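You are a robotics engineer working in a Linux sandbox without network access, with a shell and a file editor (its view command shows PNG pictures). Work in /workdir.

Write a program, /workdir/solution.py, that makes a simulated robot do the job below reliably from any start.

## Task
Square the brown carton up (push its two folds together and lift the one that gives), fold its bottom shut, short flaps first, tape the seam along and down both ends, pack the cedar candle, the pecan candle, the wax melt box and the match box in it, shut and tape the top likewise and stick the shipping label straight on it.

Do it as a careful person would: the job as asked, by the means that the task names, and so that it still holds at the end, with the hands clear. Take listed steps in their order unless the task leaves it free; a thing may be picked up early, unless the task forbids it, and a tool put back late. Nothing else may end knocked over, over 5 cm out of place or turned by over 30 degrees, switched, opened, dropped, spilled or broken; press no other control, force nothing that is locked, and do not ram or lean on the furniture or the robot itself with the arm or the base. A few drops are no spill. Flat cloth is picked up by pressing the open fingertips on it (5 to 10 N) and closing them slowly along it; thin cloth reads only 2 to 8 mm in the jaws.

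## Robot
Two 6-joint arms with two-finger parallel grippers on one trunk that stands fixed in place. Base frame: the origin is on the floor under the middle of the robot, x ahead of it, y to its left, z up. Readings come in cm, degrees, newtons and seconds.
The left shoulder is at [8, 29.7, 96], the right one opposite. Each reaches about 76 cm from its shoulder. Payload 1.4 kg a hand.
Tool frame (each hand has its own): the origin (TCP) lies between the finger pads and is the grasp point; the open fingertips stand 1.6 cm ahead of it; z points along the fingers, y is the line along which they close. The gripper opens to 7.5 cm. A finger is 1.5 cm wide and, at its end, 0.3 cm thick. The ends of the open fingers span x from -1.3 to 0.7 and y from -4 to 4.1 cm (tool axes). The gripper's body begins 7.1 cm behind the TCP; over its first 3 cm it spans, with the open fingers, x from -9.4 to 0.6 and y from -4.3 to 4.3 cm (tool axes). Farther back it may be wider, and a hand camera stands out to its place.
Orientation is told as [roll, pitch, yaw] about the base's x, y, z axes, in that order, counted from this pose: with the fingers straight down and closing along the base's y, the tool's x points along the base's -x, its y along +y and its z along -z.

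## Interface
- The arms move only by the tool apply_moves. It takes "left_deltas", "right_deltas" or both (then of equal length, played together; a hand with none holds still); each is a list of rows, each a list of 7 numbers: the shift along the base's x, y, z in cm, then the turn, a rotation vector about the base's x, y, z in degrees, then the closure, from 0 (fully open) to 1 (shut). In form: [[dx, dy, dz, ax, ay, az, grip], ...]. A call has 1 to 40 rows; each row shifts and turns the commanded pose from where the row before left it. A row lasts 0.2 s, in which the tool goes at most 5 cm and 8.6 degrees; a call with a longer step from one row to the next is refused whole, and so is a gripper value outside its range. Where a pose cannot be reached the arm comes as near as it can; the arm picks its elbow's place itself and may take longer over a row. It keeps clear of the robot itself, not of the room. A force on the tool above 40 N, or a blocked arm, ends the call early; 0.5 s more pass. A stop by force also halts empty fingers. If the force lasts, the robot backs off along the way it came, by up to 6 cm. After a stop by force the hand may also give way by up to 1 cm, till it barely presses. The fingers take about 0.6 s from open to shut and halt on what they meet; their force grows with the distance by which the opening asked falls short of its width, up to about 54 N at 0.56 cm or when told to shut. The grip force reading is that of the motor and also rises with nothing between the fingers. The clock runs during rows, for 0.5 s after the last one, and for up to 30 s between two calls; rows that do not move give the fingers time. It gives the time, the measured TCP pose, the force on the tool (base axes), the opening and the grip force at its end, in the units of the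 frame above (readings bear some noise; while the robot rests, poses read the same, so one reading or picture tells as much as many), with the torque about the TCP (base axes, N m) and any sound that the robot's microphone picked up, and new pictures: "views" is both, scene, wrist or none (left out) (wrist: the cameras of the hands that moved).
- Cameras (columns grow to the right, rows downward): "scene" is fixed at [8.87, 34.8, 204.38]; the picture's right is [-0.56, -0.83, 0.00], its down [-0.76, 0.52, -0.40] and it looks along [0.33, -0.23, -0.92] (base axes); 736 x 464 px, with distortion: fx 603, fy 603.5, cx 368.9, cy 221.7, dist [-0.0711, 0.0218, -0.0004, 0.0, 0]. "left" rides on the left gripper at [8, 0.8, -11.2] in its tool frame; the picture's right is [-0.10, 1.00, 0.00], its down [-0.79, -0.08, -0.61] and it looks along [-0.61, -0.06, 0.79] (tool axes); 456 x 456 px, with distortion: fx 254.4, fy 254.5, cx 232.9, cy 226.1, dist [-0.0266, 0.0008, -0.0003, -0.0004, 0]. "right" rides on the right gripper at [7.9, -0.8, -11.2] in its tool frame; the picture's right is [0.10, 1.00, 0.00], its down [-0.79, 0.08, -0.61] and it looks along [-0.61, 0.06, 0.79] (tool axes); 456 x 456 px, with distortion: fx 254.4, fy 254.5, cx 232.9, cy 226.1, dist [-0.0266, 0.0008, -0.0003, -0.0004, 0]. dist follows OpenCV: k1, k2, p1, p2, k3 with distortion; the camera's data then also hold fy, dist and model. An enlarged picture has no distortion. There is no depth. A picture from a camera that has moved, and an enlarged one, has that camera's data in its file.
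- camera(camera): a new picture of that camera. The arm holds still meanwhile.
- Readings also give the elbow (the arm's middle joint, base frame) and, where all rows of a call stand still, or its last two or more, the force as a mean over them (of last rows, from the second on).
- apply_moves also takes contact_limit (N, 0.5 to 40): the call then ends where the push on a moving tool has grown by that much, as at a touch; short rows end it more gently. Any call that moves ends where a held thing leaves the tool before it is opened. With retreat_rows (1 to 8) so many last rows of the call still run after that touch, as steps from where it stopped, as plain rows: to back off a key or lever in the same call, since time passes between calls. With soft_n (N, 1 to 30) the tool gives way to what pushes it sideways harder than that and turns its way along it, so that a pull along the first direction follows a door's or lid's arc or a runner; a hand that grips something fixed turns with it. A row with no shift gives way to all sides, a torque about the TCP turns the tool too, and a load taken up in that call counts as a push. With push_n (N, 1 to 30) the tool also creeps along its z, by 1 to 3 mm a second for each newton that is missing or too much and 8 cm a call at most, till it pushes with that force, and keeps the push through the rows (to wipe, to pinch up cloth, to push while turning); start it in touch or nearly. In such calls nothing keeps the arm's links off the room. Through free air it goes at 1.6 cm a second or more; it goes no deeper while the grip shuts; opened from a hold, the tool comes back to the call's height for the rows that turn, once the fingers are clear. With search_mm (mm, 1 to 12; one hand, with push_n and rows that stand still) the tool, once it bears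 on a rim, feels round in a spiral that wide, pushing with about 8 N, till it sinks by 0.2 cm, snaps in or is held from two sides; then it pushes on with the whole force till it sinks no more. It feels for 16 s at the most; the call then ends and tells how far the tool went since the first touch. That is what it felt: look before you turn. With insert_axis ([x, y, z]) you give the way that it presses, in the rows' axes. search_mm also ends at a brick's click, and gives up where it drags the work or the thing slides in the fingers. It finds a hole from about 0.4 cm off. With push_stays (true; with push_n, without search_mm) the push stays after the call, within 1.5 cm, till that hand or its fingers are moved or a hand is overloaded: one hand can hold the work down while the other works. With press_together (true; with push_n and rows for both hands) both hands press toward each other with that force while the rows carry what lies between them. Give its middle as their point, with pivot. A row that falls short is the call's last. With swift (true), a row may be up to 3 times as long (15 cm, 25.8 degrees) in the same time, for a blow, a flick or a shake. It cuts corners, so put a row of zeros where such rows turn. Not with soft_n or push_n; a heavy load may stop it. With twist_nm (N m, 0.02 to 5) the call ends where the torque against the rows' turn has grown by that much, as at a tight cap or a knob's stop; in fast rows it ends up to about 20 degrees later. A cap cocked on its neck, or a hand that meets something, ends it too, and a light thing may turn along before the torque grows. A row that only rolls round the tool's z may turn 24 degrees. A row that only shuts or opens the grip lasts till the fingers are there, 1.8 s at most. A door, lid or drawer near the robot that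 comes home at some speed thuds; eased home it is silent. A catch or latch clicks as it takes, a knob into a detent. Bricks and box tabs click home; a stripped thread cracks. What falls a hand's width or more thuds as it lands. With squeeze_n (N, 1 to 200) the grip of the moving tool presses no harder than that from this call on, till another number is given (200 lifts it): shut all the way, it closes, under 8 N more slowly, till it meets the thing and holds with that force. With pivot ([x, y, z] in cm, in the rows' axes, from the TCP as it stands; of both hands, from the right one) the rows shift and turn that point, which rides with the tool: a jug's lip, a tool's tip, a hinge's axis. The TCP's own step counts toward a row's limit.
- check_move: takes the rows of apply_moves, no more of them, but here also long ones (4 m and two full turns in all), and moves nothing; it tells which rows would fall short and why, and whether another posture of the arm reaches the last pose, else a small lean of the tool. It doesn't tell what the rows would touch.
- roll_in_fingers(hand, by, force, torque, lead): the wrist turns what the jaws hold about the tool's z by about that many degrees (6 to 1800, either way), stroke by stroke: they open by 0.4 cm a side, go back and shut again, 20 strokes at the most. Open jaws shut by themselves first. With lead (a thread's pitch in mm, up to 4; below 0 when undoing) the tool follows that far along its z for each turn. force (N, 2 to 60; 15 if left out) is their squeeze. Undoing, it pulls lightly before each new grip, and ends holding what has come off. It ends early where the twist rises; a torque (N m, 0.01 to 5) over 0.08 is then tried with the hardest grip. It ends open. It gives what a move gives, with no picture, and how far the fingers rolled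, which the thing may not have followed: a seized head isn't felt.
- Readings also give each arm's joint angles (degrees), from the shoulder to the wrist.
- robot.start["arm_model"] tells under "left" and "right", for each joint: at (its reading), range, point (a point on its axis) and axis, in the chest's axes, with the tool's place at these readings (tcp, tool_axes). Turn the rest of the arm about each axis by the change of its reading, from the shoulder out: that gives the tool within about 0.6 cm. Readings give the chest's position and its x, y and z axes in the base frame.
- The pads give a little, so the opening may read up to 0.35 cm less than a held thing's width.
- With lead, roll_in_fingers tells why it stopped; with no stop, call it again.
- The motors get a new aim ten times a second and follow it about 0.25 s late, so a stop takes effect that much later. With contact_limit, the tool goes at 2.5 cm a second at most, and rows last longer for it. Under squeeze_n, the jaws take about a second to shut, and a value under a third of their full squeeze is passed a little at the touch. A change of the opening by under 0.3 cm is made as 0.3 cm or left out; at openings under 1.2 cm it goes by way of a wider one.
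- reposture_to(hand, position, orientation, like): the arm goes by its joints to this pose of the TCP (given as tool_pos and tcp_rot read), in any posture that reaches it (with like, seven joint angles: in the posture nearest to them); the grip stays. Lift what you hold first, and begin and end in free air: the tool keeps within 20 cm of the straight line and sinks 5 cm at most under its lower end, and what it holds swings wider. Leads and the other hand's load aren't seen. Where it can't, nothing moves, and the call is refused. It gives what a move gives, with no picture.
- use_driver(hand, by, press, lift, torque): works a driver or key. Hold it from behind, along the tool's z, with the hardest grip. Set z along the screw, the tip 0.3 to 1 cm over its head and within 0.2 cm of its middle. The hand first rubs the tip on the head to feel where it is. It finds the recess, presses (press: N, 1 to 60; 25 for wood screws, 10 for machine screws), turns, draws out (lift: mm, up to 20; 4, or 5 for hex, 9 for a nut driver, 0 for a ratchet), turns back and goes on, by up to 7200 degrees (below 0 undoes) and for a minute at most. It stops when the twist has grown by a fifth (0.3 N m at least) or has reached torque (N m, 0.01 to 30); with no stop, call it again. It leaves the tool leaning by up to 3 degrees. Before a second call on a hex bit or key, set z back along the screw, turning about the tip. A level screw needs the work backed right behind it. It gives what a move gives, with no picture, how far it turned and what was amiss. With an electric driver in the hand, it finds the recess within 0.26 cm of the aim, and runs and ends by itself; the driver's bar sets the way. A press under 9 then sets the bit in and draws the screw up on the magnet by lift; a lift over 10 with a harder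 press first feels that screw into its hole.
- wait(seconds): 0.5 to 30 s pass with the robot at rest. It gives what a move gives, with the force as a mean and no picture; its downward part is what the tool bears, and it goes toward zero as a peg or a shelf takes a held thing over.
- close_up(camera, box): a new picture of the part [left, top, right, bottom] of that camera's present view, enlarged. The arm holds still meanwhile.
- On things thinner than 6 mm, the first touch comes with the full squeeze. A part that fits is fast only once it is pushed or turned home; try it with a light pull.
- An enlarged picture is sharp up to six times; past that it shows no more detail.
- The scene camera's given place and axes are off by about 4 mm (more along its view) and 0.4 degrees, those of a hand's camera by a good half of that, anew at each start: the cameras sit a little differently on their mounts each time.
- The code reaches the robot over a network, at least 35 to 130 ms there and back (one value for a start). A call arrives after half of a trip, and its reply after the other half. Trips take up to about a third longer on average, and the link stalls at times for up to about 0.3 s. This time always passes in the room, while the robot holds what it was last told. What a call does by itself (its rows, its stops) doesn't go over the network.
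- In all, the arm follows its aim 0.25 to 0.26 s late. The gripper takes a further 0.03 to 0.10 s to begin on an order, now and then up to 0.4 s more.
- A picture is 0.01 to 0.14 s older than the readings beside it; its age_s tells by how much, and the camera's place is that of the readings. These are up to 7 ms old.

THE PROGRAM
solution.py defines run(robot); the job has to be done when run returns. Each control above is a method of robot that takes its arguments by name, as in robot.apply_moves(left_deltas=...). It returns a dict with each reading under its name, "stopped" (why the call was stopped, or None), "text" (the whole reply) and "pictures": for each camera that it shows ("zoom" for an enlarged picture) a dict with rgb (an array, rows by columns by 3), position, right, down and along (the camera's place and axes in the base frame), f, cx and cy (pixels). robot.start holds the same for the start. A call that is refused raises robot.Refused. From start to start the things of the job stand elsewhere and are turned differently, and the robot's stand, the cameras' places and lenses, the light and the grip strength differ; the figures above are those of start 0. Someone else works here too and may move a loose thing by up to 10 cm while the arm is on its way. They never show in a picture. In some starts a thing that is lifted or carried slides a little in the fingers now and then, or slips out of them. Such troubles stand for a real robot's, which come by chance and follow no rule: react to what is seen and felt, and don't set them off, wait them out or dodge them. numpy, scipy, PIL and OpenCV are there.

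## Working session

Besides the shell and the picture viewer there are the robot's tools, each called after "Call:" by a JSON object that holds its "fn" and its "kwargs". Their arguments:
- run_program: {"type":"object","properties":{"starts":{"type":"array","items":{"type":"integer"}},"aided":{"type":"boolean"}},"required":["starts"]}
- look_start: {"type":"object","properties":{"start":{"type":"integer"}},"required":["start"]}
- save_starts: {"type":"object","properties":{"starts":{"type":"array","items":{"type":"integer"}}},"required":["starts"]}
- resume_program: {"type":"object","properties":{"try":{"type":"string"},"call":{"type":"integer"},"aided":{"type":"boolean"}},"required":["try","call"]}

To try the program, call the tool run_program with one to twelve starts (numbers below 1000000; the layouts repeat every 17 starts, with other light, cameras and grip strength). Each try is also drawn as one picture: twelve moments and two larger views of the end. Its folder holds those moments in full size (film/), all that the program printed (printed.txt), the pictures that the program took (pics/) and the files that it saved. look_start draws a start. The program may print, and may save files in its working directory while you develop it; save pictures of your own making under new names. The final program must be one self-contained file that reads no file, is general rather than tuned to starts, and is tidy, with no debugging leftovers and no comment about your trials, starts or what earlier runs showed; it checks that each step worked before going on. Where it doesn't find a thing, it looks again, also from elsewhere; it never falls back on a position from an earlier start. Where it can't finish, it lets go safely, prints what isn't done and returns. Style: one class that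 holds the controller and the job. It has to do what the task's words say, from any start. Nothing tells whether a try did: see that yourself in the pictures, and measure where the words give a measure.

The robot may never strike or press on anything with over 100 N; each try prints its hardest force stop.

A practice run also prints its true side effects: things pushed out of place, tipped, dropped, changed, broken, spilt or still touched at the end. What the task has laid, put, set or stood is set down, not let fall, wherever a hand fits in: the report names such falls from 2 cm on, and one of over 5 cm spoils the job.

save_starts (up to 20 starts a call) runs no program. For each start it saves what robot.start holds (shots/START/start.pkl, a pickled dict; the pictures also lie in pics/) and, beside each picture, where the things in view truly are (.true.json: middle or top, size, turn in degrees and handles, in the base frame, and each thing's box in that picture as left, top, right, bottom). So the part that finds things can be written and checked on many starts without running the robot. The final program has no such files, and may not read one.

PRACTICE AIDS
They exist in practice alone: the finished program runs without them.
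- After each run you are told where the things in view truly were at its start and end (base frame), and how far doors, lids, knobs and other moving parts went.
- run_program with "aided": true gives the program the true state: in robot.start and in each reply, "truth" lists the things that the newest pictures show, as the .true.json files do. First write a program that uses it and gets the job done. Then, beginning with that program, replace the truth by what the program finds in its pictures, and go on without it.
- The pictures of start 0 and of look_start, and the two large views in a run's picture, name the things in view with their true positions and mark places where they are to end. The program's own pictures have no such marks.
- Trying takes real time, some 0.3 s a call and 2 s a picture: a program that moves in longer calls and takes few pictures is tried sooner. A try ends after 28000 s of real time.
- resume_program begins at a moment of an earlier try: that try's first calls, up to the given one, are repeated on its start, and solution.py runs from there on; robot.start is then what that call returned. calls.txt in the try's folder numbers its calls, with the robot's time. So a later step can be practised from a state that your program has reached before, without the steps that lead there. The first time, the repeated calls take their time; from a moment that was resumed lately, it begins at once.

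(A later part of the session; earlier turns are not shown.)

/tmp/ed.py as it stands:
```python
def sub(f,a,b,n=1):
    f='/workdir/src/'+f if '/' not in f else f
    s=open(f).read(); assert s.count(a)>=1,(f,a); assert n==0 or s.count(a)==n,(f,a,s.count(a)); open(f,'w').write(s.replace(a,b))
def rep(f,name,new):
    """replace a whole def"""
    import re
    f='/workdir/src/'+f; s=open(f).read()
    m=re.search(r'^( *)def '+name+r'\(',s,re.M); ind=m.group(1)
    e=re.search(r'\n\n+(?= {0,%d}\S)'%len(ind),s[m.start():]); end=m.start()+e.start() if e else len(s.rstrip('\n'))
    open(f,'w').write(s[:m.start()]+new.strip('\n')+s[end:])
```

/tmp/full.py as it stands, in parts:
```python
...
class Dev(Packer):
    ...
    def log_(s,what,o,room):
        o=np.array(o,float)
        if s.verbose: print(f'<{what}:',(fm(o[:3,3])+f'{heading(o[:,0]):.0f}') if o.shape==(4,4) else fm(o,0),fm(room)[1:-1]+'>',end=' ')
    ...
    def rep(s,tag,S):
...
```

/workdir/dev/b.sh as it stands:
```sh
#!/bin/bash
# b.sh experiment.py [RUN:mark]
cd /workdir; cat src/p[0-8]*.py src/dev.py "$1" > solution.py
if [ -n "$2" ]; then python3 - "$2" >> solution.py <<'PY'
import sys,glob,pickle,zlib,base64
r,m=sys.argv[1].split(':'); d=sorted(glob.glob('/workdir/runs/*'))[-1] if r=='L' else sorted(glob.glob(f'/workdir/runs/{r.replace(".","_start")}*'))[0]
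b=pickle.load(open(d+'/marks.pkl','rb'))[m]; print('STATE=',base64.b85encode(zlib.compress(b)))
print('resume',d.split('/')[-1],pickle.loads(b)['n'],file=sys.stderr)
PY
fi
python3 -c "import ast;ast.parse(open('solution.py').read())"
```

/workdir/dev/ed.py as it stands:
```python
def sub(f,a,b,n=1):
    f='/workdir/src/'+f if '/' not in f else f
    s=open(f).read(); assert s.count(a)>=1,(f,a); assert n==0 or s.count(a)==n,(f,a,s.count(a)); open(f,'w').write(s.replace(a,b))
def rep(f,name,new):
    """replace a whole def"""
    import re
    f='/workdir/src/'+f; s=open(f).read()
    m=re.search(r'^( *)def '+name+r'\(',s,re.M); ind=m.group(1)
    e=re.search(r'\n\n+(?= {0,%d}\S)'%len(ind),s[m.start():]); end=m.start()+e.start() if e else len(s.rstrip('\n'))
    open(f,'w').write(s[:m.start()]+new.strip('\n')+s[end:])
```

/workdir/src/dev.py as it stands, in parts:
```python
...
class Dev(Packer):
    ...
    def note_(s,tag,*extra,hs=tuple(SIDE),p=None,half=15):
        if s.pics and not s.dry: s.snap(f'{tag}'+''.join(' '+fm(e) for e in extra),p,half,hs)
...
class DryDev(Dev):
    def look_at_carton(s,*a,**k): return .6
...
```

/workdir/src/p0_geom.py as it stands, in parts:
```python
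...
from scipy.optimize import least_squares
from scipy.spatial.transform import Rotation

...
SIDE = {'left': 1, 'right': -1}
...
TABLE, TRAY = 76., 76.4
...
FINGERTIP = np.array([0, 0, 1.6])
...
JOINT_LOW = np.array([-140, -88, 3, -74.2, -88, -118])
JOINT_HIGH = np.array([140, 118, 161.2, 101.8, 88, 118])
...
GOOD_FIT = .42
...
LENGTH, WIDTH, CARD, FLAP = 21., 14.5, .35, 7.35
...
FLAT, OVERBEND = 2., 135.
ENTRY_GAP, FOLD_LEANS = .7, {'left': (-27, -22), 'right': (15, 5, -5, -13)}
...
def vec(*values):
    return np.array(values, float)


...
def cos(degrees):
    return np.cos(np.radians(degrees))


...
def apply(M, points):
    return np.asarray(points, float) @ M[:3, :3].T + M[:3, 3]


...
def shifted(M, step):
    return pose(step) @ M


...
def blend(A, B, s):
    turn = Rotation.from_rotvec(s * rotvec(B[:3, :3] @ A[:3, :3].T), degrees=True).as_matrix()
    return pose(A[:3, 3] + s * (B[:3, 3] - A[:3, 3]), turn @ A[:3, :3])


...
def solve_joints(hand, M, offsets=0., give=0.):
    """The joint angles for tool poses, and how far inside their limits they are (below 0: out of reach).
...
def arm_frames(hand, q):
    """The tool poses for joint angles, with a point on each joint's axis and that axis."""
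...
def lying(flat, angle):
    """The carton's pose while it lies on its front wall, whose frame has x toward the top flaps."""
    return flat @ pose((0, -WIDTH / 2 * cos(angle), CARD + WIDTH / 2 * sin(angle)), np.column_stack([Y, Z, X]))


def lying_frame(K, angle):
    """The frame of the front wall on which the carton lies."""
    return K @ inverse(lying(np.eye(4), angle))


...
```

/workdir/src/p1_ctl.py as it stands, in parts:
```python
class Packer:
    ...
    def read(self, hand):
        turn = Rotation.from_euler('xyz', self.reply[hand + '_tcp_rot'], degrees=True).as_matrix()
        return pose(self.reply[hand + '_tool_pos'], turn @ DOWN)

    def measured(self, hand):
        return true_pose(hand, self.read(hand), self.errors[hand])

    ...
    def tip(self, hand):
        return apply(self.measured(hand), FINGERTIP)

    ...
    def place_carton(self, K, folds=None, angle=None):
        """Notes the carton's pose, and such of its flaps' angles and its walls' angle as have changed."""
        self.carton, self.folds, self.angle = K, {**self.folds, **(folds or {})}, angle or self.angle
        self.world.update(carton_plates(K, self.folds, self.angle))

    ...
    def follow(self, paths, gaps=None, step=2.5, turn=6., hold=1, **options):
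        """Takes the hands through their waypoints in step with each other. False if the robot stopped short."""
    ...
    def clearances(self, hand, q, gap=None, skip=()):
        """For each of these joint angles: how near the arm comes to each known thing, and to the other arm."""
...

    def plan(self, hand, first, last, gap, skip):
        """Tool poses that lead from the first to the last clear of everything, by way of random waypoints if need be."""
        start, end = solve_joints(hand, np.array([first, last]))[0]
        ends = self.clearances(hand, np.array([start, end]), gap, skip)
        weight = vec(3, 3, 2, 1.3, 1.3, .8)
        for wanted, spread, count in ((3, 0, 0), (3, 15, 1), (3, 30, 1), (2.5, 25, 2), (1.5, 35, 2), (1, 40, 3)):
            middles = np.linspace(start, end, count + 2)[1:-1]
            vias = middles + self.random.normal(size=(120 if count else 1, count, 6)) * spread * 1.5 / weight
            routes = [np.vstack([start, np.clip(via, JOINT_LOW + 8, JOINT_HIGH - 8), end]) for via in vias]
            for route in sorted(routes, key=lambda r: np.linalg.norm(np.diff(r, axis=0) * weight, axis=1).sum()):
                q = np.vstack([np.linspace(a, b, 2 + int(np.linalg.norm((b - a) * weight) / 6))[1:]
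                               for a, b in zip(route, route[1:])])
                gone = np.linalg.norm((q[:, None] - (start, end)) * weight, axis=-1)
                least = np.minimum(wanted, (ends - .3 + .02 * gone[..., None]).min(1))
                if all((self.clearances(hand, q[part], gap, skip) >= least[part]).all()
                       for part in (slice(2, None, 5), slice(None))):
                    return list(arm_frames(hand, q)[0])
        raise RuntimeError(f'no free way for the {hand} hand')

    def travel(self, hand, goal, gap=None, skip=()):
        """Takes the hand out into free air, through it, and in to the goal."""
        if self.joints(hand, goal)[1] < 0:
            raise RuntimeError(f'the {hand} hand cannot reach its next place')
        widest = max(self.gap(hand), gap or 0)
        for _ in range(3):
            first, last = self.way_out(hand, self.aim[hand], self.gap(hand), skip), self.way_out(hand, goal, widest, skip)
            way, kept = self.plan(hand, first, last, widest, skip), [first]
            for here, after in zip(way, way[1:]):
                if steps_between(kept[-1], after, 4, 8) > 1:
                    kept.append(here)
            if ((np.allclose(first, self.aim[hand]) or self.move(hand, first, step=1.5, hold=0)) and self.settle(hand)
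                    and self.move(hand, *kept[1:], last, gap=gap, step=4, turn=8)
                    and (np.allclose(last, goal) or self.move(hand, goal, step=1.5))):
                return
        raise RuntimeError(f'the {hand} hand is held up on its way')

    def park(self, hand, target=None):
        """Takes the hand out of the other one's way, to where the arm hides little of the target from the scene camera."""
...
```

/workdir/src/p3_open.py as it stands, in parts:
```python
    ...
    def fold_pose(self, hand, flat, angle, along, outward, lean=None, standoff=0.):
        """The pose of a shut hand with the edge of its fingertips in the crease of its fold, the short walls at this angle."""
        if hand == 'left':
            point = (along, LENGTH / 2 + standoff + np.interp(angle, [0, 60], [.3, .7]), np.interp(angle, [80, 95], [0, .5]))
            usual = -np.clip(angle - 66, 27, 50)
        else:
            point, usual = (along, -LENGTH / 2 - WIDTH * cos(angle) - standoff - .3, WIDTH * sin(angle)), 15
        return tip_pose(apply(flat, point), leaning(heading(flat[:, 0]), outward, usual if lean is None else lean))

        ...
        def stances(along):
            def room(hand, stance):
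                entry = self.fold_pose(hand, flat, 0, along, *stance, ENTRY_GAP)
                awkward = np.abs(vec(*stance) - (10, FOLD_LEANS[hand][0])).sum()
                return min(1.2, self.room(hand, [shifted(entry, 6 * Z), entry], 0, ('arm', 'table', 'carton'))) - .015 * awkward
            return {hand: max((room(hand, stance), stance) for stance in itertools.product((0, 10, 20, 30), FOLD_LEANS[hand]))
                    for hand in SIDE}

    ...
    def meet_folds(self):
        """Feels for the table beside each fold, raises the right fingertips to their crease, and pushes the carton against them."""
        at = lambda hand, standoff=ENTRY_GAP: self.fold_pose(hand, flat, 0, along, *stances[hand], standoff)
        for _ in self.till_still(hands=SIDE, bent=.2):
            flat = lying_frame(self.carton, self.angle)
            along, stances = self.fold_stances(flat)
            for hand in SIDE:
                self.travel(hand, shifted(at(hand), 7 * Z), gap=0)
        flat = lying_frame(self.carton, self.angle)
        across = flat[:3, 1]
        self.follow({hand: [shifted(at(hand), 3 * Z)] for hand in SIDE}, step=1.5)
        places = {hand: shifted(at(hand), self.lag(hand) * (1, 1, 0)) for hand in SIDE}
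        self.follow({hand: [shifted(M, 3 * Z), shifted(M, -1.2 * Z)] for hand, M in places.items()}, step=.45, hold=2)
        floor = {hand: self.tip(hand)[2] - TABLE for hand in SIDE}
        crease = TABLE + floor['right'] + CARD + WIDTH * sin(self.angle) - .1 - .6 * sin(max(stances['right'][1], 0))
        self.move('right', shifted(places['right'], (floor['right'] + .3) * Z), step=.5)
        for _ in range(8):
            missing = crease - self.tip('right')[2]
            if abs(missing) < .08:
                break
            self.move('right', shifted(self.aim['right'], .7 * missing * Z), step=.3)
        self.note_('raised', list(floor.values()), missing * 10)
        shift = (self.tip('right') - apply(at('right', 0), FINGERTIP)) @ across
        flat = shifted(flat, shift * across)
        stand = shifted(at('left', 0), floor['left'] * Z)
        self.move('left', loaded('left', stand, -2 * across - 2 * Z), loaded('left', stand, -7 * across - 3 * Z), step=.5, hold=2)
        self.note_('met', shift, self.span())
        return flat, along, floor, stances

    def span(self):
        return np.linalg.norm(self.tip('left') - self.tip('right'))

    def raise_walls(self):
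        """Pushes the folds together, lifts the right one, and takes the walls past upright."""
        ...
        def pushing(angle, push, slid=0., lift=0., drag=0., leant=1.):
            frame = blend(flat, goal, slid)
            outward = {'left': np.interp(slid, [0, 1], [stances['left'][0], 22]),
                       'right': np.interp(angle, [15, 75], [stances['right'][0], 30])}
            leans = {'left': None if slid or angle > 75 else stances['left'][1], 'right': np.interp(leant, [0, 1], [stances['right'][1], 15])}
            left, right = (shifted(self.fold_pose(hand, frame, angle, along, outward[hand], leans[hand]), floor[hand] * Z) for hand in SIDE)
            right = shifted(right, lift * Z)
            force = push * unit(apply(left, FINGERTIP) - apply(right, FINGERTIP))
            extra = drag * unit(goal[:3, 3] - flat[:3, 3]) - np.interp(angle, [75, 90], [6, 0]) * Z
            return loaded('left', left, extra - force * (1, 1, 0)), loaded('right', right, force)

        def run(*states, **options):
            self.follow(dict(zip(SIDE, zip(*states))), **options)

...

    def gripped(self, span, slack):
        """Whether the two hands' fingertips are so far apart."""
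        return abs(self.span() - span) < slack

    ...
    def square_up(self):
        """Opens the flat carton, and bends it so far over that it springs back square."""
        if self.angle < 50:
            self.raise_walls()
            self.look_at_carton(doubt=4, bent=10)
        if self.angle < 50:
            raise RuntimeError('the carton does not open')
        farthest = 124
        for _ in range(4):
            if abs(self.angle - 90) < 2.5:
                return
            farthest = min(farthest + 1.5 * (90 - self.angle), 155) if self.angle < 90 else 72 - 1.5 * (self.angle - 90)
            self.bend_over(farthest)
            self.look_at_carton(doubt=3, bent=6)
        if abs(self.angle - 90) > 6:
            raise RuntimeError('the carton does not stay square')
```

```bash
cd /workdir && python - <<'E'
exec(open('dev/ed.py').read())
sub('p3_open.py',"usual = -np.clip(angle - 66, 27, 50)","usual = -np.clip(angle - 66, 32, 50)")
sub('p3_open.py',"""            leans = {'left': None if slid or angle > 75 else stances['left'][1], 'right': np.interp(leant, [0, 1], [stances['right'][1], 15])}
            left, right = (shifted(self.fold_pose(hand, frame, angle, along, outward[hand], leans[hand]), floor[hand] * Z) for hand in SIDE)
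""","""            left, right = (shifted(blend(self.fold_pose(hand, frame, angle, along, *stances[hand]),
                                         self.fold_pose(hand, frame, angle, along, outward[hand]), leant), floor[hand] * Z) for hand in SIDE)
""")
s=open('src/p3_open.py').read(); a=s.index('        def run(*states'); b=s.index('    def gripped')
s=s[:a]+'''        def run(*states, step=1., hold=1):
            return self.follow(dict(zip(SIDE, zip(*states))), step=step, turn=3, hold=hold)

        def opens():
            run(pushing(FLAT, 7, lift=.6, leant=0), pushing(FLAT, 7, lift=3, leant=.3), pushing(FLAT, 8, lift=5), step=.6)
            for push, lift in ((14, 5), (19, 3.5), (23, 2.5)):
                self.note_(push, self.span(), self.tip('right')[2] - TABLE)
                if self.span() < 34.1 or not run(pushing(FLAT, push, lift=lift), step=.6, hold=2):
                    break
                run(pushing(30, 14), pushing(45, 10), step=.7)
            self.note_(45, self.span(), self.tip('right')[2] - TABLE)
            return self.gripped(32, 2.1) and self.tip('right')[2] > TABLE + 8

        if (self.gripped(LENGTH + WIDTH + .3, 1.2) and opens()
                and run(pushing(60, 7.5), pushing(75, 6), pushing(95, 5)) and self.gripped(24.5, 3)
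                and run(pushing(95, 5, .05, drag=2), pushing(95, 5, 1, drag=2)) and self.gripped(24, 3.5)):
            run(pushing(110, 5, 1), pushing(124, 5, 1), hold=3)
            self.note_(124, self.span())
            run(pushing(110, 2, 1), pushing(95, 1, 1), pushing(80, 0, 1), step=1.5)
            self.place_carton(lying(goal, 80), angle=80)
        elif self.span() > 33:
            run(pushing(FLAT, 5, lift=4, leant=.3), pushing(FLAT, 3, lift=1, leant=0))
        else:
            self.follow({hand: [self.measured(hand)] for hand in SIDE}, step=1)
        aside = flat[:3, 1] * (.7 if self.span() > 33 else 3.5)
        self.follow({hand: [shifted(self.aim[hand], SIDE[hand] * aside * far + rise * Z) for far, rise in ((1, .7), (1.6, 7))] for hand in SIDE})

    def see_lying(self):
        """Finds the carton lying on its front wall, at whatever angle its walls stand."""
        flat, found = lying_frame(self.carton, self.angle), []
        for angle in (self.angle, FLAT, 30, 60, 85):
            self.place_carton(lying(flat, angle), angle=angle)
            found.append((self.look_at_carton(doubt=12 if found else 4, bent=8), self.carton, self.angle))
            if found[0][0] > GOOD_FIT + .1:
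                return
            for hand in SIDE:
                self.park(hand, flat[:3, 3])
        _, K, angle = max(found, key=lambda sight: sight[0])
        self.place_carton(K, angle=angle)

'''+s[b:]
s=s.replace('''        if self.angle < 50:
            self.raise_walls()
            self.look_at_carton(doubt=4, bent=10)
        if self.angle < 50:
''','''        if self.angle < 50:
            self.raise_walls()
            self.see_lying()
        if self.angle < 50:
''')
s=s.replace("""        at = lambda hand, standoff=ENTRY_GAP: self.fold_pose(hand, flat, 0, along, *stances[hand], standoff)
""","""        at = lambda hand, standoff=ENTRY_GAP: self.fold_pose(hand, flat, 0, along, *stances[hand], standoff)
        if self.angle < 5:
            self.place_carton(lying(lying_frame(self.carton, self.angle), FLAT), angle=FLAT)
""").replace("shift = (self.tip('right') - apply(at('right', 0), FINGERTIP)) @ across","shift = (self.tip('right') - apply(at('right', 0), FINGERTIP)) @ across - WIDTH * (1 - cos(self.angle))")
open('src/p3_open.py','w').write(s)
sub('p1_ctl.py',"""    def plan(self, hand, first, last, gap, skip):
        \"\"\"Tool poses that lead from the first to the last clear of everything, by way of random waypoints if need be.\"\"\"""","""    def plan(self, hand, first, last, gap, skip, detour):
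        \"\"\"Tool poses that lead from the first to the last clear of everything, by way of random waypoints if need be.\"\"\"""")
sub('p1_ctl.py',"(1.5, 35, 2), (1, 40, 3)):","(1.5, 35, 2), (1, 40, 3))[detour:]:")
sub('p1_ctl.py',"""        for _ in range(3):
            first, last""","""        for detour in range(3):
            first, last""")
sub('p1_ctl.py',"self.plan(hand, first, last, widest, skip)","self.plan(hand, first, last, widest, skip, detour)")
E
cat src/p6_gun.py src/p8_job.py; grep -a -B1 -A1 'no free way\|^.*>plan' /tmp/d1.txt | cut -c1-420 | head -8
```

```text
    # ---- handling the tape gun

    def place_gun(self, H):
        self.gun = H
        self.world['gun head'] = (H @ pose((8.5, 1.7, 0)), vec(9.3, 6.3, GUN_HEIGHT))
        self.world['gun handle'] = (H @ pose((-6.5, 0, 0)), vec(6.5, 1.3, 1.5))

    def hold_gun(self, grip):
        """Notes that the left hand has this pose in the gun's frame."""
        self.held, self.grip = 'tape gun', grip
        self.weight['left'] = (GUN_WEIGHT, apply(inverse(grip), GUN_CENTRE))
        self.load['left'] = moved_balls(inverse(grip), GUN_BALLS)

    def see_grip(self):
        """Sees how the gun sits in the fingers."""
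        M, grip = self.measured('left'), self.grip
        H, quality = self.fit_gun([self.picture('left')], lambda p: M @ nudge(p, np.zeros(3)) @ inverse(grip), (.6, .1, .4, 1, 10, 1))
        self.log_('grip', rotvec((inverse(grip) @ inverse(H) @ M)[:3, :3]), quality * 10)
        if quality > .5:
            self.hold_gun(inverse(H) @ M)

    def find_gun(self):
        """Looks for the gun where the hand lost it, where it lay, and all over the bench."""
        self.park('left', self.gun[:3, 3])
        if not self.see_gun(self.picture('scene')):
            places = [place for place in (self.lost_at, self.gun[:3, 3], self.bench + 50 * Y, self.bench + 20 * Y) if place is not None]
            self.seek('left', self.see_gun, places, 'tape gun', 42)

    def take_gun(self, grip):
        before = self.gun
        self.travel('left', backed(before @ grip, 12), gap=4.5)
        if not self.see_gun(self.picture('left')):
            self.find_gun()
            self.travel('left', backed(self.gun @ grip, 12), gap=4.5)
        if steps_between(before, self.gun, 3, 15) > 1:
            raise RuntimeError('the tape gun has been moved')
        at = self.gun @ grip
        self.gun_home = self.gun if self.gun_home is None else self.gun_home
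        self.move('left', backed(at, 4), step=1.5)
        self.move('left', shifted(at, self.lag('left')), step=1.5)
        self.move('left', gap=0, hold=3, squeeze_n=200)
        if not self.holds('left', HANDLE_WIDTH):
            self.move('left', backed(at, 9), gap=5.5, step=1)
            raise RuntimeError('the tape gun is not in the hand')
        del self.world['gun head'], self.world['gun handle']
        self.hold_gun(grip)
        self.move('left', shifted(at, 7 * Z), step=1.2)

    def fetch_gun(self, grip, other):
        """Takes the gun with this grip; where it lies wrong for that, first lays it right with the other one."""
        if 'gun head' not in self.world:
            self.find_gun()
        if self.gun_room(self.gun, grip) < min(0, self.gun_room(self.gun, other)):
            rest = self.gun_rest()
            self.take_gun(other)
            self.lay_gun(rest)
        self.take_gun(grip)

    def lay_gun(self, H):
        self.travel('left', shifted(H @ self.grip, 7 * Z))
        self.see_grip()
        at = H @ self.grip
        self.move('left', shifted(at, 2 * Z), step=1.5)
        at = shifted(at, self.lag('left') * (1, 1, 0))
        self.move('left', at, step=.7)
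        self.let_go()
        self.move('left', at, step=.7)
        self.move('left', gap=4.5, hold=3)
        self.move('left', backed(at, 9))
        self.place_gun(H)

    def gun_room(self, H, grip):
        """How much room the gun has when it lies there, and the hand that takes it with this grip."""
        return min(self.clear_of(moved_balls(H, GUN_BALLS), ('table', 'gun')),
                   self.room('left', [backed(H @ grip, 9), H @ grip, shifted(H @ grip, 7 * Z)], 4.5, ('arm', 'gun', 'table')))

    def gun_rest(self):
        """A place near the table's edge where the gun lies so that either grip reaches it."""
        room = lambda H: min(2, self.gun_room(H, CARRY_GRIP), self.gun_room(H, WORK_GRIP)) + .02 * (H[0, 3] - self.edge)
        home = self.gun if self.gun_home is None else self.gun_home
        return self.best([pose((self.edge + x, home[1, 3] + aside, TABLE + GUN_HEIGHT), rot(Z, yaw)) for x in (2, 4, 7, 10)
                          for aside in (0, 2, 4, 6, 8) for yaw in (-15, -22, -29, -36, -43)], room, 'lay the gun down')

    # ---- taping

    def roller_pose(self, seam, along, height, lean, forward=0., down=0.):
        """The left hand's command that has the gun's roller at this place by the seam, pushing along it and down."""
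        H = gun_on(seam, along, height, lean)
        return loaded('left', H @ self.grip, forward * seam[:3, 0] - down * Z, apply(H, ROLLER))

    def holding(self, seam, astride):
        """The right hand's poses above the flaps and pressing on them, astride the seam or beside it, clear of the gun."""
        if astride:
            styles = [((along, 0), rot(Y, -lean) @ DOWN @ rot(Z, roll)) for along in (-5, -6.5) for lean in (30, 20, 40) for roll in (0, 180)]
        else:
            styles = [((along, -5.5), rot(Z, off) @ rot(Y, -lean) @ DOWN @ rot(Z, roll)) for along in (-3, -5, -7)
                      for lean in (40, 50, 58) for off in (30, 45, 60) for roll in (45, 90)]
        paths = np.array([[seam @ tip_pose(vec(*place, height), R) for height in (7.5 if astride else 3, 0)] for place, R in styles])
        room, balls = self.rooms('right', paths, 3 * astride, ['carton'], give=8)
        guns = [gun_on(seam, *point[:3]) @ WORK_GRIP for point in (ONTO_THE_TOP if astride else UP_THE_WALL) + DOWN_THE_WALL]
        for q in solve_joints('left', densified(guns, 4, 30))[0]:
            bare = arm_gap(balls[:, 1, -len(LINK_GUARD):], arm_balls('left', q, hand_balls('left', 2)))
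            room = np.minimum(room, np.minimum(bare - 5.5, arm_gap(balls[:, 1], self.balls('left', q))))
        self.log_('hold', np.minimum(room, 2).argmax(), room.max())
        if room.max() < 0:
            raise RuntimeError('no room to hold the flaps down')
        return paths[np.minimum(room, 2).argmax()]

    def hold_flaps(self, end, astride):
        """Presses the long flaps shut with the right hand, and the carton onto the table."""
        for _ in self.till_still():
            above, down = self.holding(seam_frame(self.carton, end), astride)
            self.travel('right', above, gap=7.5 * astride)
        above, down = self.holding(seam_frame(self.carton, end), astride)
        self.move('right', above, step=1)
        down = shifted(down, self.lag('right') * (.7, .7, 0))
        for height, gap, push in ((3, 7.5, 5), (1.5, 5, 14), (0, 3, 18)) if astride else ((0, 0, 4), (0, 0, 18)):
            self.move('right', loaded('right', shifted(down, height * Z), -push * Z), gap=gap, step=.6)
        self.place_carton(self.carton, {(wall, end): 90 for wall in LONG_WALLS})

    def taping_room(self, K, end):
        """How much room the left arm and the gun have on their way round the seam."""
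        gun = np.vstack([hand_balls('left', HANDLE_WIDTH), moved_balls(inverse(WORK_GRIP), GUN_BALLS)])
        way = np.array([gun_on(seam_frame(K, end), *point[:3]) @ WORK_GRIP for point in UP_THE_WALL + DOWN_THE_WALL + CUT])
        q, margin = self.joints('left', way, 5)
        balls = arm_balls('left', q, gun)
        return min(margin.min() / 5, *(box_gap(balls, box).min() for name, box in self.world.items() if not name.startswith(('carton', 'gun'))))

    def work_place(self, end):
        """Where the carton stands, with this end up, so that the hands can fold and tape it."""
        folds = {(wall, -1): 90 * (end > 0) for wall in WALLS}

        def room(K):
            pinching = [self.rooms(hand, [[self.pinch_pose(hand, K, (0, 2 * end), 32, swing, 2)] for swing in (0, 20, 40, 55)], 0,
                                   ('table', 'carton'), give=5)[0].max() for hand in SIDE]
            return (min(3, self.carton_room(K, folds), self.taping_room(K, end), *pinching)
                    - .04 * np.linalg.norm(K[:2, 3] - (45, 0)) - .06 * heading(K[:, 0]) + 2)
        return self.best([standing(pose((x, y, 0), rot(Z, yaw) @ np.diag([1., end, end])), folds) for x in range(39, 52, 2)
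                          for y in range(-10, 11, 3) for yaw in (36, 41, 46)], room, 'work on the carton')

    def roller_at(self, seam):
        return apply(inverse(seam) @ self.measured('left') @ inverse(self.grip), ROLLER)

    def roll(self, seam, way):
        """Rolls on from the first point of the way, leading the soft arm by what it trails and easing off where it sticks."""
        places = np.array([(along, 0, height) for along, height, *_ in way])
        push = unit(vec(way[0][3], 0, -way[0][4]))
        seam = seam @ pose(.7 * push * np.clip((self.roller_at(seam) - places[0]) @ push, -1.5, 1.5))
        lead, aside = .6, 0.
        for point, place, onward in zip(way[1:], places[1:], unit(np.diff(places, axis=0))):
            for share in (1, 1, .5, 0, -.7):
                at = self.roller_pose(seam @ pose(lead * onward + aside * Y), *point[:3], *share * vec(*point[3:]))
                self.move('left', at, step=.6, turn=3, hold=0)
                off = place - self.roller_at(seam)
                lead, aside = np.clip(lead + .7 * off @ onward, .3, 3), np.clip(aside + .5 * off[1], -1.5, 1.5)
                if off @ onward < .5:
                    break
            self.log_('', [], [share, off[1]]) if share < 1 or abs(off[1]) > 1 else None

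    def lay_strip(self, end, whole):
        """Rolls a strip of tape to the far end of the seam and down the wall, from the near wall or from the middle; cuts it."""
        away, near, touch, *way = (UP_THE_WALL if whole else ONTO_THE_TOP) + DOWN_THE_WALL
        self.hold_flaps(end, not whole)
        self.look_at_carton()
        if self.taping_room(self.carton, end) < -1:
            raise RuntimeError('the carton has moved out of the gun\'s reach')
        seam = seam_frame(self.carton, end)
        self.travel('left', self.roller_pose(seam, *away))
        self.see_grip()
        self.move('left', self.roller_pose(seam, *near), step=1)
        self.rep('near', seam)
        self.move('left', self.roller_pose(seam, *touch), self.roller_pose(seam, *way[0]), step=.5, hold=3)
        self.rep('touch', seam)
        self.roll(seam, way)
        for point in CUT:
            self.move('left', self.roller_pose(seam, *point), step=.5, turn=3, hold=0)
            self.rep(fm(point[:3], 0), seam)
        self.move('right', self.measured('right'), shifted(self.measured('right'), 3 * Z), step=.7)
        self.note_('let go', hs=['right'])

    def tape_lies(self, end, whole):
        """Whether pictures show tape along the far half of the seam, or along all of it and down the near wall."""
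        self.park('right', self.carton[:3, 3])
        self.carton_moved()
        seam = seam_frame(self.carton, end)
        share = tape_share(self.picture('scene', box_corners(seam, (14, 10, 1))), seam, np.arange(-10 if whole else 5, 10, .5))
        self.log_('tape', [], share)
        if not whole or share < .8:
            return share > .8
        wall = seam @ pose((-LENGTH / 2 - CARD, 0, 0)) @ spun(-90, 1)
        poses = np.concatenate([self.lookouts('right', wall[:3, 3], distance, .3)[0] for distance in (22, 25, 28, 31)])
        self.travel('right', poses[np.argmin(poses[:, :3, :3] @ SIGHT @ wall[:3, 2])])
        share = tape_share(self.picture('right'), wall, np.arange(-3.5, -.9, .5))
        self.log_('wall', [], share)
        return share > .8

    def tape_shut(self, end):
        """Tacks the long flaps down with a short strip, and lays one along the whole seam and down both walls."""
        for whole in (False, False, True, True):
            if (end, whole) in self.strips:
                continue
            if whole and (end, False) not in self.strips:
                break
            if not self.held:
                self.stand_carton(self.work_place(end))
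                self.park('right', self.carton[:3, 3])
                self.fetch_gun(WORK_GRIP, CARRY_GRIP)
            self.lay_strip(end, whole)
            if self.tape_lies(end, whole):
                self.strips.add((end, whole))
        if (end, True) not in self.strips:
            raise RuntimeError('the tape does not lie on the seam')
        if self.held:
            self.lay_gun(self.gun)

    def put_gun_back(self):
        if self.gun_home is not None and ('gun head' not in self.world or steps_between(self.gun, self.gun_home, 2.5, 12) > 1):
            self.fetch_gun(*sorted((WORK_GRIP, CARRY_GRIP), key=lambda grip: -self.gun_room(self.gun_home, grip)))
            self.lay_gun(self.gun_home)
        self.clear_hands()

    # ---- labelling

    def label_spot(self):
        """Where the label goes: lengthwise on the carton's top, a little beside the seam."""
        return seam_frame(self.carton, 1) @ pose((0, LABEL_ASIDE, .1))

    def take_label(self):
        """Pinches the end of the label that juts out of the feeder, and lifts it off."""
        def pinch(style, along=0., up=0.):
            return label_end(self.label @ pose((along, 0, up)), style[0]) @ label_grip(style[1])

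        def room(style):
            taking = self.room('right', [pinch(style, -5), pinch(style), pinch(style, 3, 13)], 3, ('arm', 'feeder'))
            laying = self.room('right', [label_end(self.label_spot(), LABEL_DIP, a) @ label_grip(style[1]) for a in (60, 5)], 0, ('arm', 'carton'))
            return min(1.5, taking, laying) - .03 * style[0] - .1 * style[1]

        style, before = self.best(list(itertools.product(range(25, 46, 5), (1, -1))), room, 'take the label'), self.label
        self.travel('right', pinch(style, -5), gap=3)
        if not self.see_label(self.picture('scene', box_corners(before, (18, 18, 1)))):
            self.seek('right', self.see_label, [before[:3, 3]] * 2, 'label', 36)
            self.travel('right', pinch(style, -5), gap=3)
        if steps_between(before, self.label, 1.5, 8) > 1:
            raise RuntimeError('the label has been moved')
        self.reach('right', pinch(style, -2.7))
        self.reach('right', pinch(style))
        self.move('right', gap=0, hold=4, squeeze_n=200)
        self.move('right', pinch(style, 0, 3), pinch(style, 1.5, 7), pinch(style, 3, 13), step=.8)
        self.label_roll = style[1]
        self.load['right'] = moved_balls(inverse(label_grip(style[1])), np.insert(hanging_label(LABEL_DROOP + 10), 3, 1, axis=1))

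    def see_label_held(self):
        """Sees how the label hangs from the fingers. Gives the hand's pose in the frame of its pinched end."""
        M, picture = self.measured('right'), self.picture('scene', box_corners(pose(self.tip('right')), (14, 14, 6)))
        shape = lambda p: apply(M @ inverse(label_grip(self.label_roll, p[:3])), hanging_label(LABEL_DROOP + p[3]))
        fits = [fit_outline(picture, outline, shape, vec(.6, .6, 8, 8)) for outline in blobs(picture, 'white')]
        fits = [p[:3] for p, misfit in sorted(fits, key=lambda fit: fit[1]) if misfit < .2 and np.abs(p[:2]).max() < 3]
        self.log_('held', [], fits[0] if fits else [])
        if not fits:
            self.label_roll, self.load['right'] = None, NO_LOAD
            raise RuntimeError('the label is not in the hand')
        return label_grip(self.label_roll, fits[0])

    def dabbing_pose(self, style, along, aside, height, push=0.):
        """The left hand's command for its shut fingertips over the label. Style: their roll, and their lean along and across it."""
        spot = self.label_spot()
        M = spot @ tip_pose(vec(along, aside, height), rot(Y, style[1]) @ rot(X, -style[2]) @ rot(Z, style[0]) @ DOWN)
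        return loaded('left', M, -push * Z) if push else M

    def dabbing_style(self, alongs, asides):
        room = lambda style: self.room('left', [self.dabbing_pose(style, x, y, 0) for x in alongs for y in asides], 0, ['carton'])
        return self.best(list(itertools.product(range(0, 360, 45), (0, 15, 30), (0, 15, 30))),
                         lambda style: min(4, room(style)) - .02 * sum(style[1:]), 'press the label on')

    def lay_label(self):
        """Sets the label's far end on the carton, swings it down, and pins it while the right fingers slide out from under it."""
        if self.label_roll is None:
            self.stand_carton(self.work_place(1), 5)
            self.park('left', self.carton[:3, 3])
            self.take_label()
        for _ in self.till_still():
            self.travel('right', shifted(label_end(self.label_spot(), LABEL_DIP, 45), 4 * Z) @ label_grip(self.label_roll))
        grip = self.see_label_held()
        laying = lambda raised, *step: label_end(self.label_spot() @ pose(step), LABEL_DIP, raised) @ grip
        for raised, up in (45, 2), (43, 0), (30, 0), (17, 0), (6, 0):
            self.reach('right', laying(raised, 0, 0, up), .5)
        self.label_roll, self.load['right'] = None, NO_LOAD
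        try:
            style = self.dabbing_style([3.5], [0])
            self.travel('left', self.dabbing_pose(style, 3.5, 0, 2.5), gap=0)
            self.move('left', self.dabbing_pose(style, 3.5, 0, 0), self.dabbing_pose(style, 3.5, 0, 0, DAB), step=.7)
        except RuntimeError as trouble:
            print(f'The label is let go unpinned: {trouble}.')
        self.note_('pinned')
        self.move('right', shifted(self.aim['right'], .4 * Z), gap=1.5, hold=3)
        self.move('right', laying(6, -4, 0, .5), step=.4)
        self.note_('out')
        self.move('left', self.measured('left'), shifted(self.measured('left'), 3 * Z), step=1)

    def press_label(self):
        """Dabs the label down all over, and sees that it lies flat and straight."""
        self.park('right', self.carton[:3, 3])
        style = self.dabbing_style((-5, 5), (-2.4, 2.4))
        for lane, aside in enumerate((0, 2.4, -2.4)):
            alongs = np.linspace(4.8, -4.8, 7) * (-1) ** lane
            for _ in self.till_still():
                self.travel('left', self.dabbing_pose(style, alongs[0], aside, 3), gap=0)
            dabs = [self.dabbing_pose(style, along, aside, *stage) for along in alongs
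                    for stage in ((2, 0), (2, 0), (0, 0), (0, DAB), (0, DAB), (0, 0), (2, 0))]
            self.move('left', *(shifted(M, self.lag('left') * (.5, .5, 0)) for M in dabs), step=1.2)
        self.park('left', self.carton[:3, 3])
        self.carton_moved()
        spot = self.label_spot()
        M = self.spot(self.picture('scene', box_corners(spot, (14, 12, 1))), 'white', block(LABEL_LENGTH, LABEL_WIDTH, *spot[[2, 2], 3]), spot[:3, 3], 4)
        self.log_('label lies', [] if M is None else inverse(spot) @ M, 0)
        if (M is None or abs(wrap(heading(M[:, 0]) - heading(spot[:, 0]), 180)) > 6) and not self.dry:
            raise RuntimeError('the label does not lie straight on the carton')

    # ---- the job

    def clear_hands(self):
        for hand in sorted(SIDE, key=lambda hand: -self.tip(hand)[2]):
            self.park(hand, None if self.carton is None else self.carton[:3, 3])

    def recover(self):
        """Stops pressing, puts down what the left hand holds, takes the hands away and looks at the carton."""
        self.aim = {hand: self.measured(hand) for hand in SIDE}
        self.follow({hand: [self.aim[hand]] for hand in SIDE}, step=1)
        if self.held:
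            self.park('right', self.carton[:3, 3])
        if self.held in ITEMS:
            self.put_on_tray(self.held, self.items[self.held])
        elif self.held:
            self.lay_gun(self.gun)
        self.clear_hands()
        if self.carton is not None:
            self.carton_moved()

    def attempt(self, what, step, *arguments):
        """Whether the step went through."""
        try:
            step(*arguments)
        except Exception as trouble:
            self.trouble_(trouble)
            print(f'Could not {what}: {trouble}.')
            return False
        return True

    def do_job(self):
        steps = [('find the carton', self.get_bearings), ('find the other things', self.survey),
                 ('square the carton up', self.square_up),
                 ('fold the bottom shut', self.fold_shut, -1), ('tape the bottom', self.tape_shut, -1),
                 *((f'pack the {name}', self.pack, name) for name in ITEMS),
                 ('fold the top shut', self.fold_shut, 1), ('tape the top', self.tape_shut, 1),
                 ('put the tape gun back', self.put_gun_back),
                 ('lay the label on', self.lay_label), ('press the label on', self.press_label)]
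        for done, step in enumerate(steps):
            if self.skip_(done): continue
            for _ in range(ATTEMPTS):
                if self.attempt(*step):
                    break
                self.attempt('clear the hands', self.recover)
            else:
                self.attempt('put the tape gun back', self.put_gun_back)
                print('Not done:', ', '.join(what for what, *_ in steps[done:]))
                return
            self.done_(done)
        print('The carton is packed, taped and labelled.')
@s4=94 t0 <work on the carton: [39.0 -1.0 88.4]36 2.2> <lay the gun down: [24.0 47.8 78.9]-29 1.2> <hold: [4] 4.0> <hold: [4] 4.0> <: [] 1.0 -1.2> <: [] 1.0 -1.3> <tape: [] 1.0> <hold: [8] 2.4> <hold: [8] 2.4> 
attempt>tape_shut>lay_strip>travel>plan

@e1=146 t0 Could not tape the bottom: no free way for the left hand.
<work on the carton: [39.0 -1.0 88.4]36 2.2> <hold: [8] 2.4> <hold: [8] 2.4> 
attempt>tape_shut>lay_strip>travel>plan

@e2=169 t0 Could not tape the bottom: no free way for the left hand.
```

```bash
cd /workdir && python - <<'E'
exec(open('dev/ed.py').read())
sub('p0_geom.py',"from scipy.spatial.transform","from scipy.sparse.csgraph import dijkstra\nfrom scipy.spatial.transform")
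rep('p1_ctl.py','plan','''
    def plan(self, hand, first, last, gap, skip, detour):
        """Tool poses that lead from the first to the last clear of everything, by way of random waypoints if need be."""
        ends = solve_joints(hand, np.array([first, last]))[0]
        tight, weight = self.clearances(hand, ends, gap, skip), vec(3, 3, 2, 1.3, 1.3, .8)
        leg = lambda a, b: np.linspace(a, b, 2 + int(np.linalg.norm((b - a) * weight) / 6))[1:]

        def free(q):
            gone = np.linalg.norm((q[:, None] - ends) * weight, axis=-1)
            return (self.clearances(hand, q, gap, skip) >= np.minimum(wanted, (tight - .3 + .02 * gone[..., None]).min(1))).all(-1)

        for wanted, count in ((3, 60), (2.5, 150), (1.5, 300), (1, 500)):
            vias = ends[0] + (ends[1] - ends[0]) * self.random.uniform(-.2, 1.2, (count, 1)).clip(0, 1)
            vias += self.random.normal(size=(count, 6)) * self.random.uniform(10, 60, (count, 1)) / weight
            vias = vias.clip(JOINT_LOW + 8, JOINT_HIGH - 8)
            nodes, sound = np.vstack([ends, vias[free(vias)]]), set()
            cost = np.linalg.norm((nodes[:, None] - nodes) * weight, axis=-1) ** (1 if wanted == 3 else 2)
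            cost[0, 1] *= not detour
            for _ in range(count):
                before, route = dijkstra(cost, indices=0, return_predecessors=True)[1], [1]
                if before[1] < 0:
                    break
                while route[0]:
                    route.insert(0, before[route[0]])
                legs = {(a, b): leg(nodes[a], nodes[b]) for a, b in zip(route, route[1:])}
                for (a, b), q in legs.items():
                    if (a, b) in sound or (free(q[::5]).all() and free(q).all()):
                        sound.add((a, b))
                    else:
                        cost[a, b] = cost[b, a] = 0
                if sound >= set(legs):
                    return list(arm_frames(hand, np.vstack(list(legs.values())))[0])
        raise RuntimeError(f'no free way for the {hand} hand')
''')
E
cat src/p7_pack.py; cat dev/dall.sh; dev/b.sh dev/full.py; time dev/dall.sh 1 8; for i in 1 8; do grep -ah '^s1=' /tmp/d$i.txt | cut -c1-360; done
```

```text
    # ---- packing

    def packing_place(self):
        """Where the open carton stands so that the left hand reaches all the berths in it."""
        near = self.work_place(1)

        def room(K):
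            poses = [[K @ fingers_inside(name, BERTHS[name][0], y, 1)] for name in ITEMS for y in (-3.5, .8)]
            reach = self.rooms('left', poses, 6, ('table', 'carton', 'item'))[0].min()
            pinch = [self.rooms(hand, [[self.pinch_pose(hand, K, (0, 2), 32, swing, 3)] for swing in (-20, 0, 20, 40)], 0,
                                ('table', 'carton'), give=5)[0].max() for hand in SIDE]
            return (min(2, self.carton_room(K), reach, *pinch) - .03 * np.linalg.norm(K[:2, 3] - near[:2, 3])
                    - .005 * heading(K[:, 0]))
        return self.best([standing(pose((x, y, 0), rot(Z, yaw)), self.folds) for x in range(35, 48, 2)
                          for y in range(-6, 10, 3) for yaw in (40, 50, 60, 70)], room, 'pack the carton')

    def grip_style(self, name, M, tilts):
        """The most room that the hand has to take the thing at M with one of these tilts, and the style that gives it."""
        styles = np.array(list(itertools.product(range(0, 360, 10 if 'candle' in name else 180), tilts, range(-16, 17, 4))))
        paths = [[backed(at, 8), backed(at, 3), at, shifted(at, 6 * Z)] for style in styles for at in [M @ item_grip(name, *style)]]
        room = lambda *skip: self.rooms('left', paths, ITEMS[name][2][1] + 1.8, ('table', 'tray', *skip))[0]
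        score = (np.minimum(room('item').clip(max=1.5), room('item ' + name) + 1.2) - np.abs(styles) @ (0, .01, .03)
                 - .02 * np.abs(styles[:, 2] - lean_inside(name, BERTHS[name][1])))
        return score.max(), styles[score.argmax()]

    def find_item(self, name):
        """Looks for the thing in the carton, where the hand lost it, where it stood, and round the tray."""
        if 'item ' + name not in self.world and self.search_carton(name):
            return
        last = self.items[name][:3, 3].copy()
        places = [place for place in (self.lost_at, last, last - 9 * X, last + 9 * Y, last - 9 * Y) if place is not None]
        self.seek('left', lambda picture: self.see_items(picture, [name], 60), places, name)

    def grasp(self, name, at, style):
        """Shuts the fingers on the thing. False if it is not between them."""
        self.reach('left', at)
        self.move('left', gap=0, hold=6, squeeze_n=ITEM_SQUEEZE)
        self.note_('grip ' + name[:3], style, hs=['left'], p=at[:3, 3], half=9)
        if not self.holds('left', ITEMS[name][2][1]):
            return False
        self.held, self.grip = name, item_grip(name, 0, *style[1:]) @ pose(apply(inverse(at), self.measured('left')[:3, 3]) * (1, 0, 1))
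        self.load['left'] = moved_balls(inverse(self.grip), item_balls(name))
        del self.world['item ' + name]
        return True

    def take_item(self, name, tilts):
        """Takes the thing and lifts it. False if it is not in the hand."""
        before = self.items[name]
        _, style = self.grip_style(name, before, tilts)
        self.travel('left', backed(before @ item_grip(name, *style), 9), gap=ITEMS[name][2][1] + 1.9)
        if not self.see_items(self.picture('left'), [name]):
            self.find_item(name)
            if steps_between(before, self.items[name], 2, 15) == 1:
                self.travel('left', backed(self.items[name] @ item_grip(name, *style), 9))
        if steps_between(before, self.items[name], 2, 15) > 1:
            return False
        at = self.items[name] @ item_grip(name, *style)
        self.move('left', backed(at, 3), step=1.5)
        if not self.grasp(name, at, style):
            self.move('left', backed(at, 9), gap=7.5, step=1)
            return False
        self.move('left', shifted(at, 7 * Z), step=1.2)
        self.irep(name, self.grip)
        return True

    def holds(self, hand, width):
        return -.7 < self.gap(hand) - width < .9

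    def set_down(self, name, at):
        """Lowers the held thing from just above this pose of the hand till it stands, and opens the fingers a little."""
        self.reach('left', shifted(at, .6 * Z), .7)
        self.move('left', shifted(self.aim['left'], -(1.1 + max(self.lag('left')[2], 0)) * Z), step=.5)
        self.let_go()
        self.move('left', gap=max(self.gap('left'), ITEMS[name][2][1]) + .9, hold=3)

    def put_on_tray(self, name, M):
        self.travel('left', shifted(M @ self.grip, 5 * Z))
        self.set_down(name, M @ self.grip)
        self.move('left', backed(M @ self.grip, 7), step=1)
        self.place_item(name, M)

    def restage(self, name):
        """Sets the thing down nearer by, turned so that it can be taken with the grip that its berth needs."""
        if not self.take_item(name, range(-40, 41, 10)):
            return
        middle, grip = self.world['tray'][0], self.grip

        def room(M):
            setting = self.rooms('left', [[M @ grip, shifted(M @ grip, 6 * Z)]], 7, ('table', 'tray'))[0][0]
            return min(setting, self.grip_style(name, M, [tilt_inside(abs(BERTHS[name][0]))])[0]) if setting > -2 else setting
        M = self.best([pose((*apply(middle, (x, y, 0))[:2], self.items[name][2, 3]), rot(Z, yaw)) for x in (-4, 0, 4)
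                       for y in (-3.5, 0, 3.5) for yaw in range(0, 360, 30)], room, f'turn the {name}')
        self.put_on_tray(name, M)

    def way_in(self, at, gap):
        """Poses that lead down to this one in the carton, each as clear as can be of the walls and of the goods."""
        K = self.carton
        boxes = [box for part, box in carton_plates(K, self.folds).items() if not part.endswith('-1')]
        boxes += [(K @ M, ITEMS[other][2] / 2) for other, M in self.packed.items()]
        steps = self.random.uniform(-1, 1, (600, 4)) * self.random.random((600, 1)) ** .5 * (1.6, 1.6, 8, 6)
        turns = Rotation.from_rotvec(steps[:, 2:] @ K[:3, :2].T, degrees=True).as_matrix()
        way, rooms = [at], []
        for rise in (.8, *[2.4] * 8):
            poses = np.array([pose(way[-1][:3, 3] + K[:3, :3] @ (*step[:2], rise), R @ way[-1][:3, :3]) for step, R in zip(steps, turns)])
            q, margin = self.joints('left', poses)
            balls = self.balls('left', q, gap)
            room = np.array([margin / 3, *(box_gap(balls, box) for box in boxes)])
            k = np.argmin(np.exp(-2 * room.clip(-5)).sum(0) + steps ** 2 @ (.01, .01, .0005, .0005))
            way.append(poses[k])
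            rooms.append(room[:, k].min())
        self.log_('in', [], rooms[:4])
        return way[:0:-1]

    def enter(self, inside, gap, opening=None):
        """Takes the hand down to just above this pose in the carton's frame. Gives that pose in the base frame."""
        for _ in self.till_still():
            self.travel('left', self.way_in(self.carton @ inside, gap)[0], gap=opening)
        way = self.way_in(self.carton @ inside, gap)
        for part in (way[:2], way[2:5], way[5:7], way[7:]):
            self.move('left', *(shifted(M, self.lag('left').clip(-.8, .8) * (1, 1, 0)) for M in part), step=1)
        return self.carton @ inside

    def leave(self, at, name):
        """Takes the hand up out of the carton, and sees where the thing lies in it."""
        self.move('left', *self.way_in(at, self.gap('left'))[::-1], step=1.2)
        self.carton_moved()
        if not self.see_packed(name) and not self.search_carton(name):
            self.packed.pop(name, None)

    def see_packed(self, wanted):
        """Notes where the left hand's camera shows the goods in the carton. False if it does not show the wanted one."""
        picture, seen = self.picture('left'), []
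        for name in {*self.packed, wanted}:
            M, score = top_of(picture, name, self.carton @ pose(FLOOR * Z), (LENGTH / 2 + .5, WIDTH / 2 + .5))
            if score > (.35 if name == wanted else .5):
                self.packed[name] = shifted(M, FLOOR * Z)
                seen.append(name)
        self.inside(seen)
        return wanted in seen

    def search_carton(self, name):
        """Looks into the open carton from both of its ends. True if the thing is seen in it."""
        for turn, x, y in ('wax melt box', 3, 0), ('wax melt box', 0, -3), ('match box', -1, 0), ('match box', 2, -3):
            self.travel('left', self.carton @ pose(y * Y) @ fingers_inside(turn, x, -2, 21), gap=0)
            if self.see_packed(name):
                return True
        return False

    def put_in(self, name):
        """Lowers the thing that the hand holds onto the carton's floor, and takes the hand out again."""
        at = self.enter(berth(name, self.grip), ITEMS[name][2][1])
        self.irep(name, self.grip)
        self.set_down(name, at)
        self.irep(name, self.grip)
        self.packed[name] = pose((*BERTHS[name][:2], FLOOR + ITEMS[name][2][2] / 2))
        self.leave(at, name)

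    def shove(self, name):
        """Pushes the thing along the carton's floor to a long wall, with the back of one finger."""
        (side, _, goal), M, half = BERTHS[name], self.packed[name], ITEMS[name][2] / 2
        way = np.sign(goal)
        first, last = M[1, 3] - way * (half[1] + 1.35) - .35, goal - way * (half[1] + .2) - .2
        end = np.clip(last, -1.8, 0)
        x = np.sign(side) * max(1.2 * M[0, 3] * np.sign(side) - .1, 1.8)
        finger = lambda y: fingers_inside(name, x, y, max(1, 2 * half[2] - 1.8))
        self.reach('left', self.enter(finger(first), 0, opening=0))
        self.irep(name, np.eye(4))
        self.reach('left', self.carton @ finger(end), .5)
        self.move('left', gap=2 * abs(last - end), hold=3)
        self.irep(name, np.eye(4))
        self.move('left', self.carton @ finger(end - .5 * way), gap=0)
        self.leave(self.carton @ finger(end - .5 * way), name)

    def pack(self, name):
        """Stands the carton with its open top up, sets the thing into it, and makes room for the next."""
        self.packing = self.packing_place() if self.packing is None else self.packing
        self.stand_carton(self.packing, 5 if self.packed else 2.5)
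        self.park('right', self.carton[:3, 3])
        tilts = [tilt_inside(abs(BERTHS[name][0]))]
        for _ in range(6):
            if name in self.packed:
                if abs(BERTHS[name][2]) - abs(self.packed[name][1, 3]) < 1:
                    return
                self.shove(name)
            elif 'item ' + name not in self.world:
                self.find_item(name)
            elif self.grip_style(name, self.items[name], tilts)[0] < -.5:
                self.restage(name)
            elif self.take_item(name, tilts):
                self.put_in(name)
        raise RuntimeError(f'the {name} does not go into the carton')
#!/bin/bash
cp /workdir/solution.py /tmp/full.py
export OMP_NUM_THREADS=1 OPENBLAS_NUM_THREADS=1 SOL=/tmp/full.py
echo ${@:-$(seq 0 16)} | tr ' ' '\n' | xargs -P2 -I{} sh -c 'python3 /workdir/dev/dry.py {} -v > /tmp/d{}.txt 2>&1'
real	0m8.800s
user	0m15.766s
sys	0m0.804s
```

```bash
cd /workdir && grep -a -v '^$' /tmp/d1.txt | cut -c1-250 | head -14
```

```text
@s1=0 t0 
@s2=2 t0 <reach the folds: [-3] 0.4> <stances: [10 -22 10 -5] 0.5 0.9> <open the carton: [37.3 -10.0 76.0]0 2.2> 
attempt>square_up
@e1=14 t0 Could not square the carton up: the carton does not open.
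<reach the folds: [-3] 0.4> <stances: [10 -22 10 -5] 0.5 0.9> <open the carton: [37.3 -10.0 76.0]0 2.2> 
attempt>square_up
@e2=29 t0 Could not square the carton up: the carton does not open.
<reach the folds: [-3] 0.4> <stances: [10 -22 10 -5] 0.5 0.9> <open the carton: [37.3 -10.0 76.0]0 2.2> 
attempt>square_up
@e3=44 t0 Could not square the carton up: the carton does not open.
<reach the folds: [-3] 0.4> <stances: [10 -22 10 -5] 0.5 0.9> <open the carton: [37.3 -10.0 76.0]0 2.2> 
attempt>square_up
@e4=59 t0 s1=0/0 s2=2/0 [#14 Run the carton does not open] [#29 Run the carton does not open] [#44 Run the carton does not open] [#59 Run the carton does not open] real 7
7:l:table=-1.3 r:table=-1.3 r:carton back=0.2 l:item pecan candle=-0.3 r:carton right=0.2 | 8:r:table=-1.0 r:carton back=0.2 r:carton right=0.2 | 9:r:table=-0.8 r:carton back=0.2 r:carton right=0.2 | 10:r:table=-0.6 r:carton back=0.2 r:carton right=0
```

```bash
cd /workdir && python - <<'E'
exec(open('dev/ed.py').read())
sub('p3_open.py',"""                if self.span() < 34.1 or not run(pushing(FLAT, push, lift=lift), step=.6, hold=2):
                    break
                run(pushing(30, 14), pushing(45, 10), step=.7)
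            self.note_(45, self.span(), self.tip('right')[2] - TABLE)
            return self.gripped(32, 2.1) and self.tip('right')[2] > TABLE + 8
""","""                if not (self.gripped(35, 1.6) and run(pushing(FLAT, push, lift=lift), step=.6, hold=2) and self.gripped(34, 3)):
                    break
                run(pushing(30, 14), pushing(45, 10), step=.7)
                self.log_('45', push, [self.span(), self.tip('right')[2] - TABLE])
                if self.gripped(32, 2.1) and self.tip('right')[2] > TABLE + 7:
                    return True
            return False
""")
E
dev/b.sh dev/full.py; time dev/dall.sh 1 8; for i in 1 8; do grep -ah 's1=0/0' /tmp/d$i.txt | cut -c1-360; done
```

```text
@e4=441 t0 s1=0/0 s2=2/0 s3=23/0 s4=96/0 s5=185/0 s6=227/0 s7=243/0 s8=259/0 s9=275/0 s10=349/0 s11=424/0 s12=438/0 [#438 Run no room to take the label] [#439 Run no room to take the label] [#440 Run no room to take the label] [#441 Run no room to take the label] real 128
@e4=435 t0 s1=0/0 s2=2/0 s3=23/0 s4=94/0 s5=179/0 s6=221/0 s7=237/0 s8=253/0 s9=269/0 s10=343/0 s11=418/0 s12=432/0 [#432 Run no room to take the label] [#433 Run no room to take the label] [#434 Run no room to take the label] [#435 Run no room to take the label] real 121
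real	2m8.844s
user	3m50.671s
sys	0m16.391s
```

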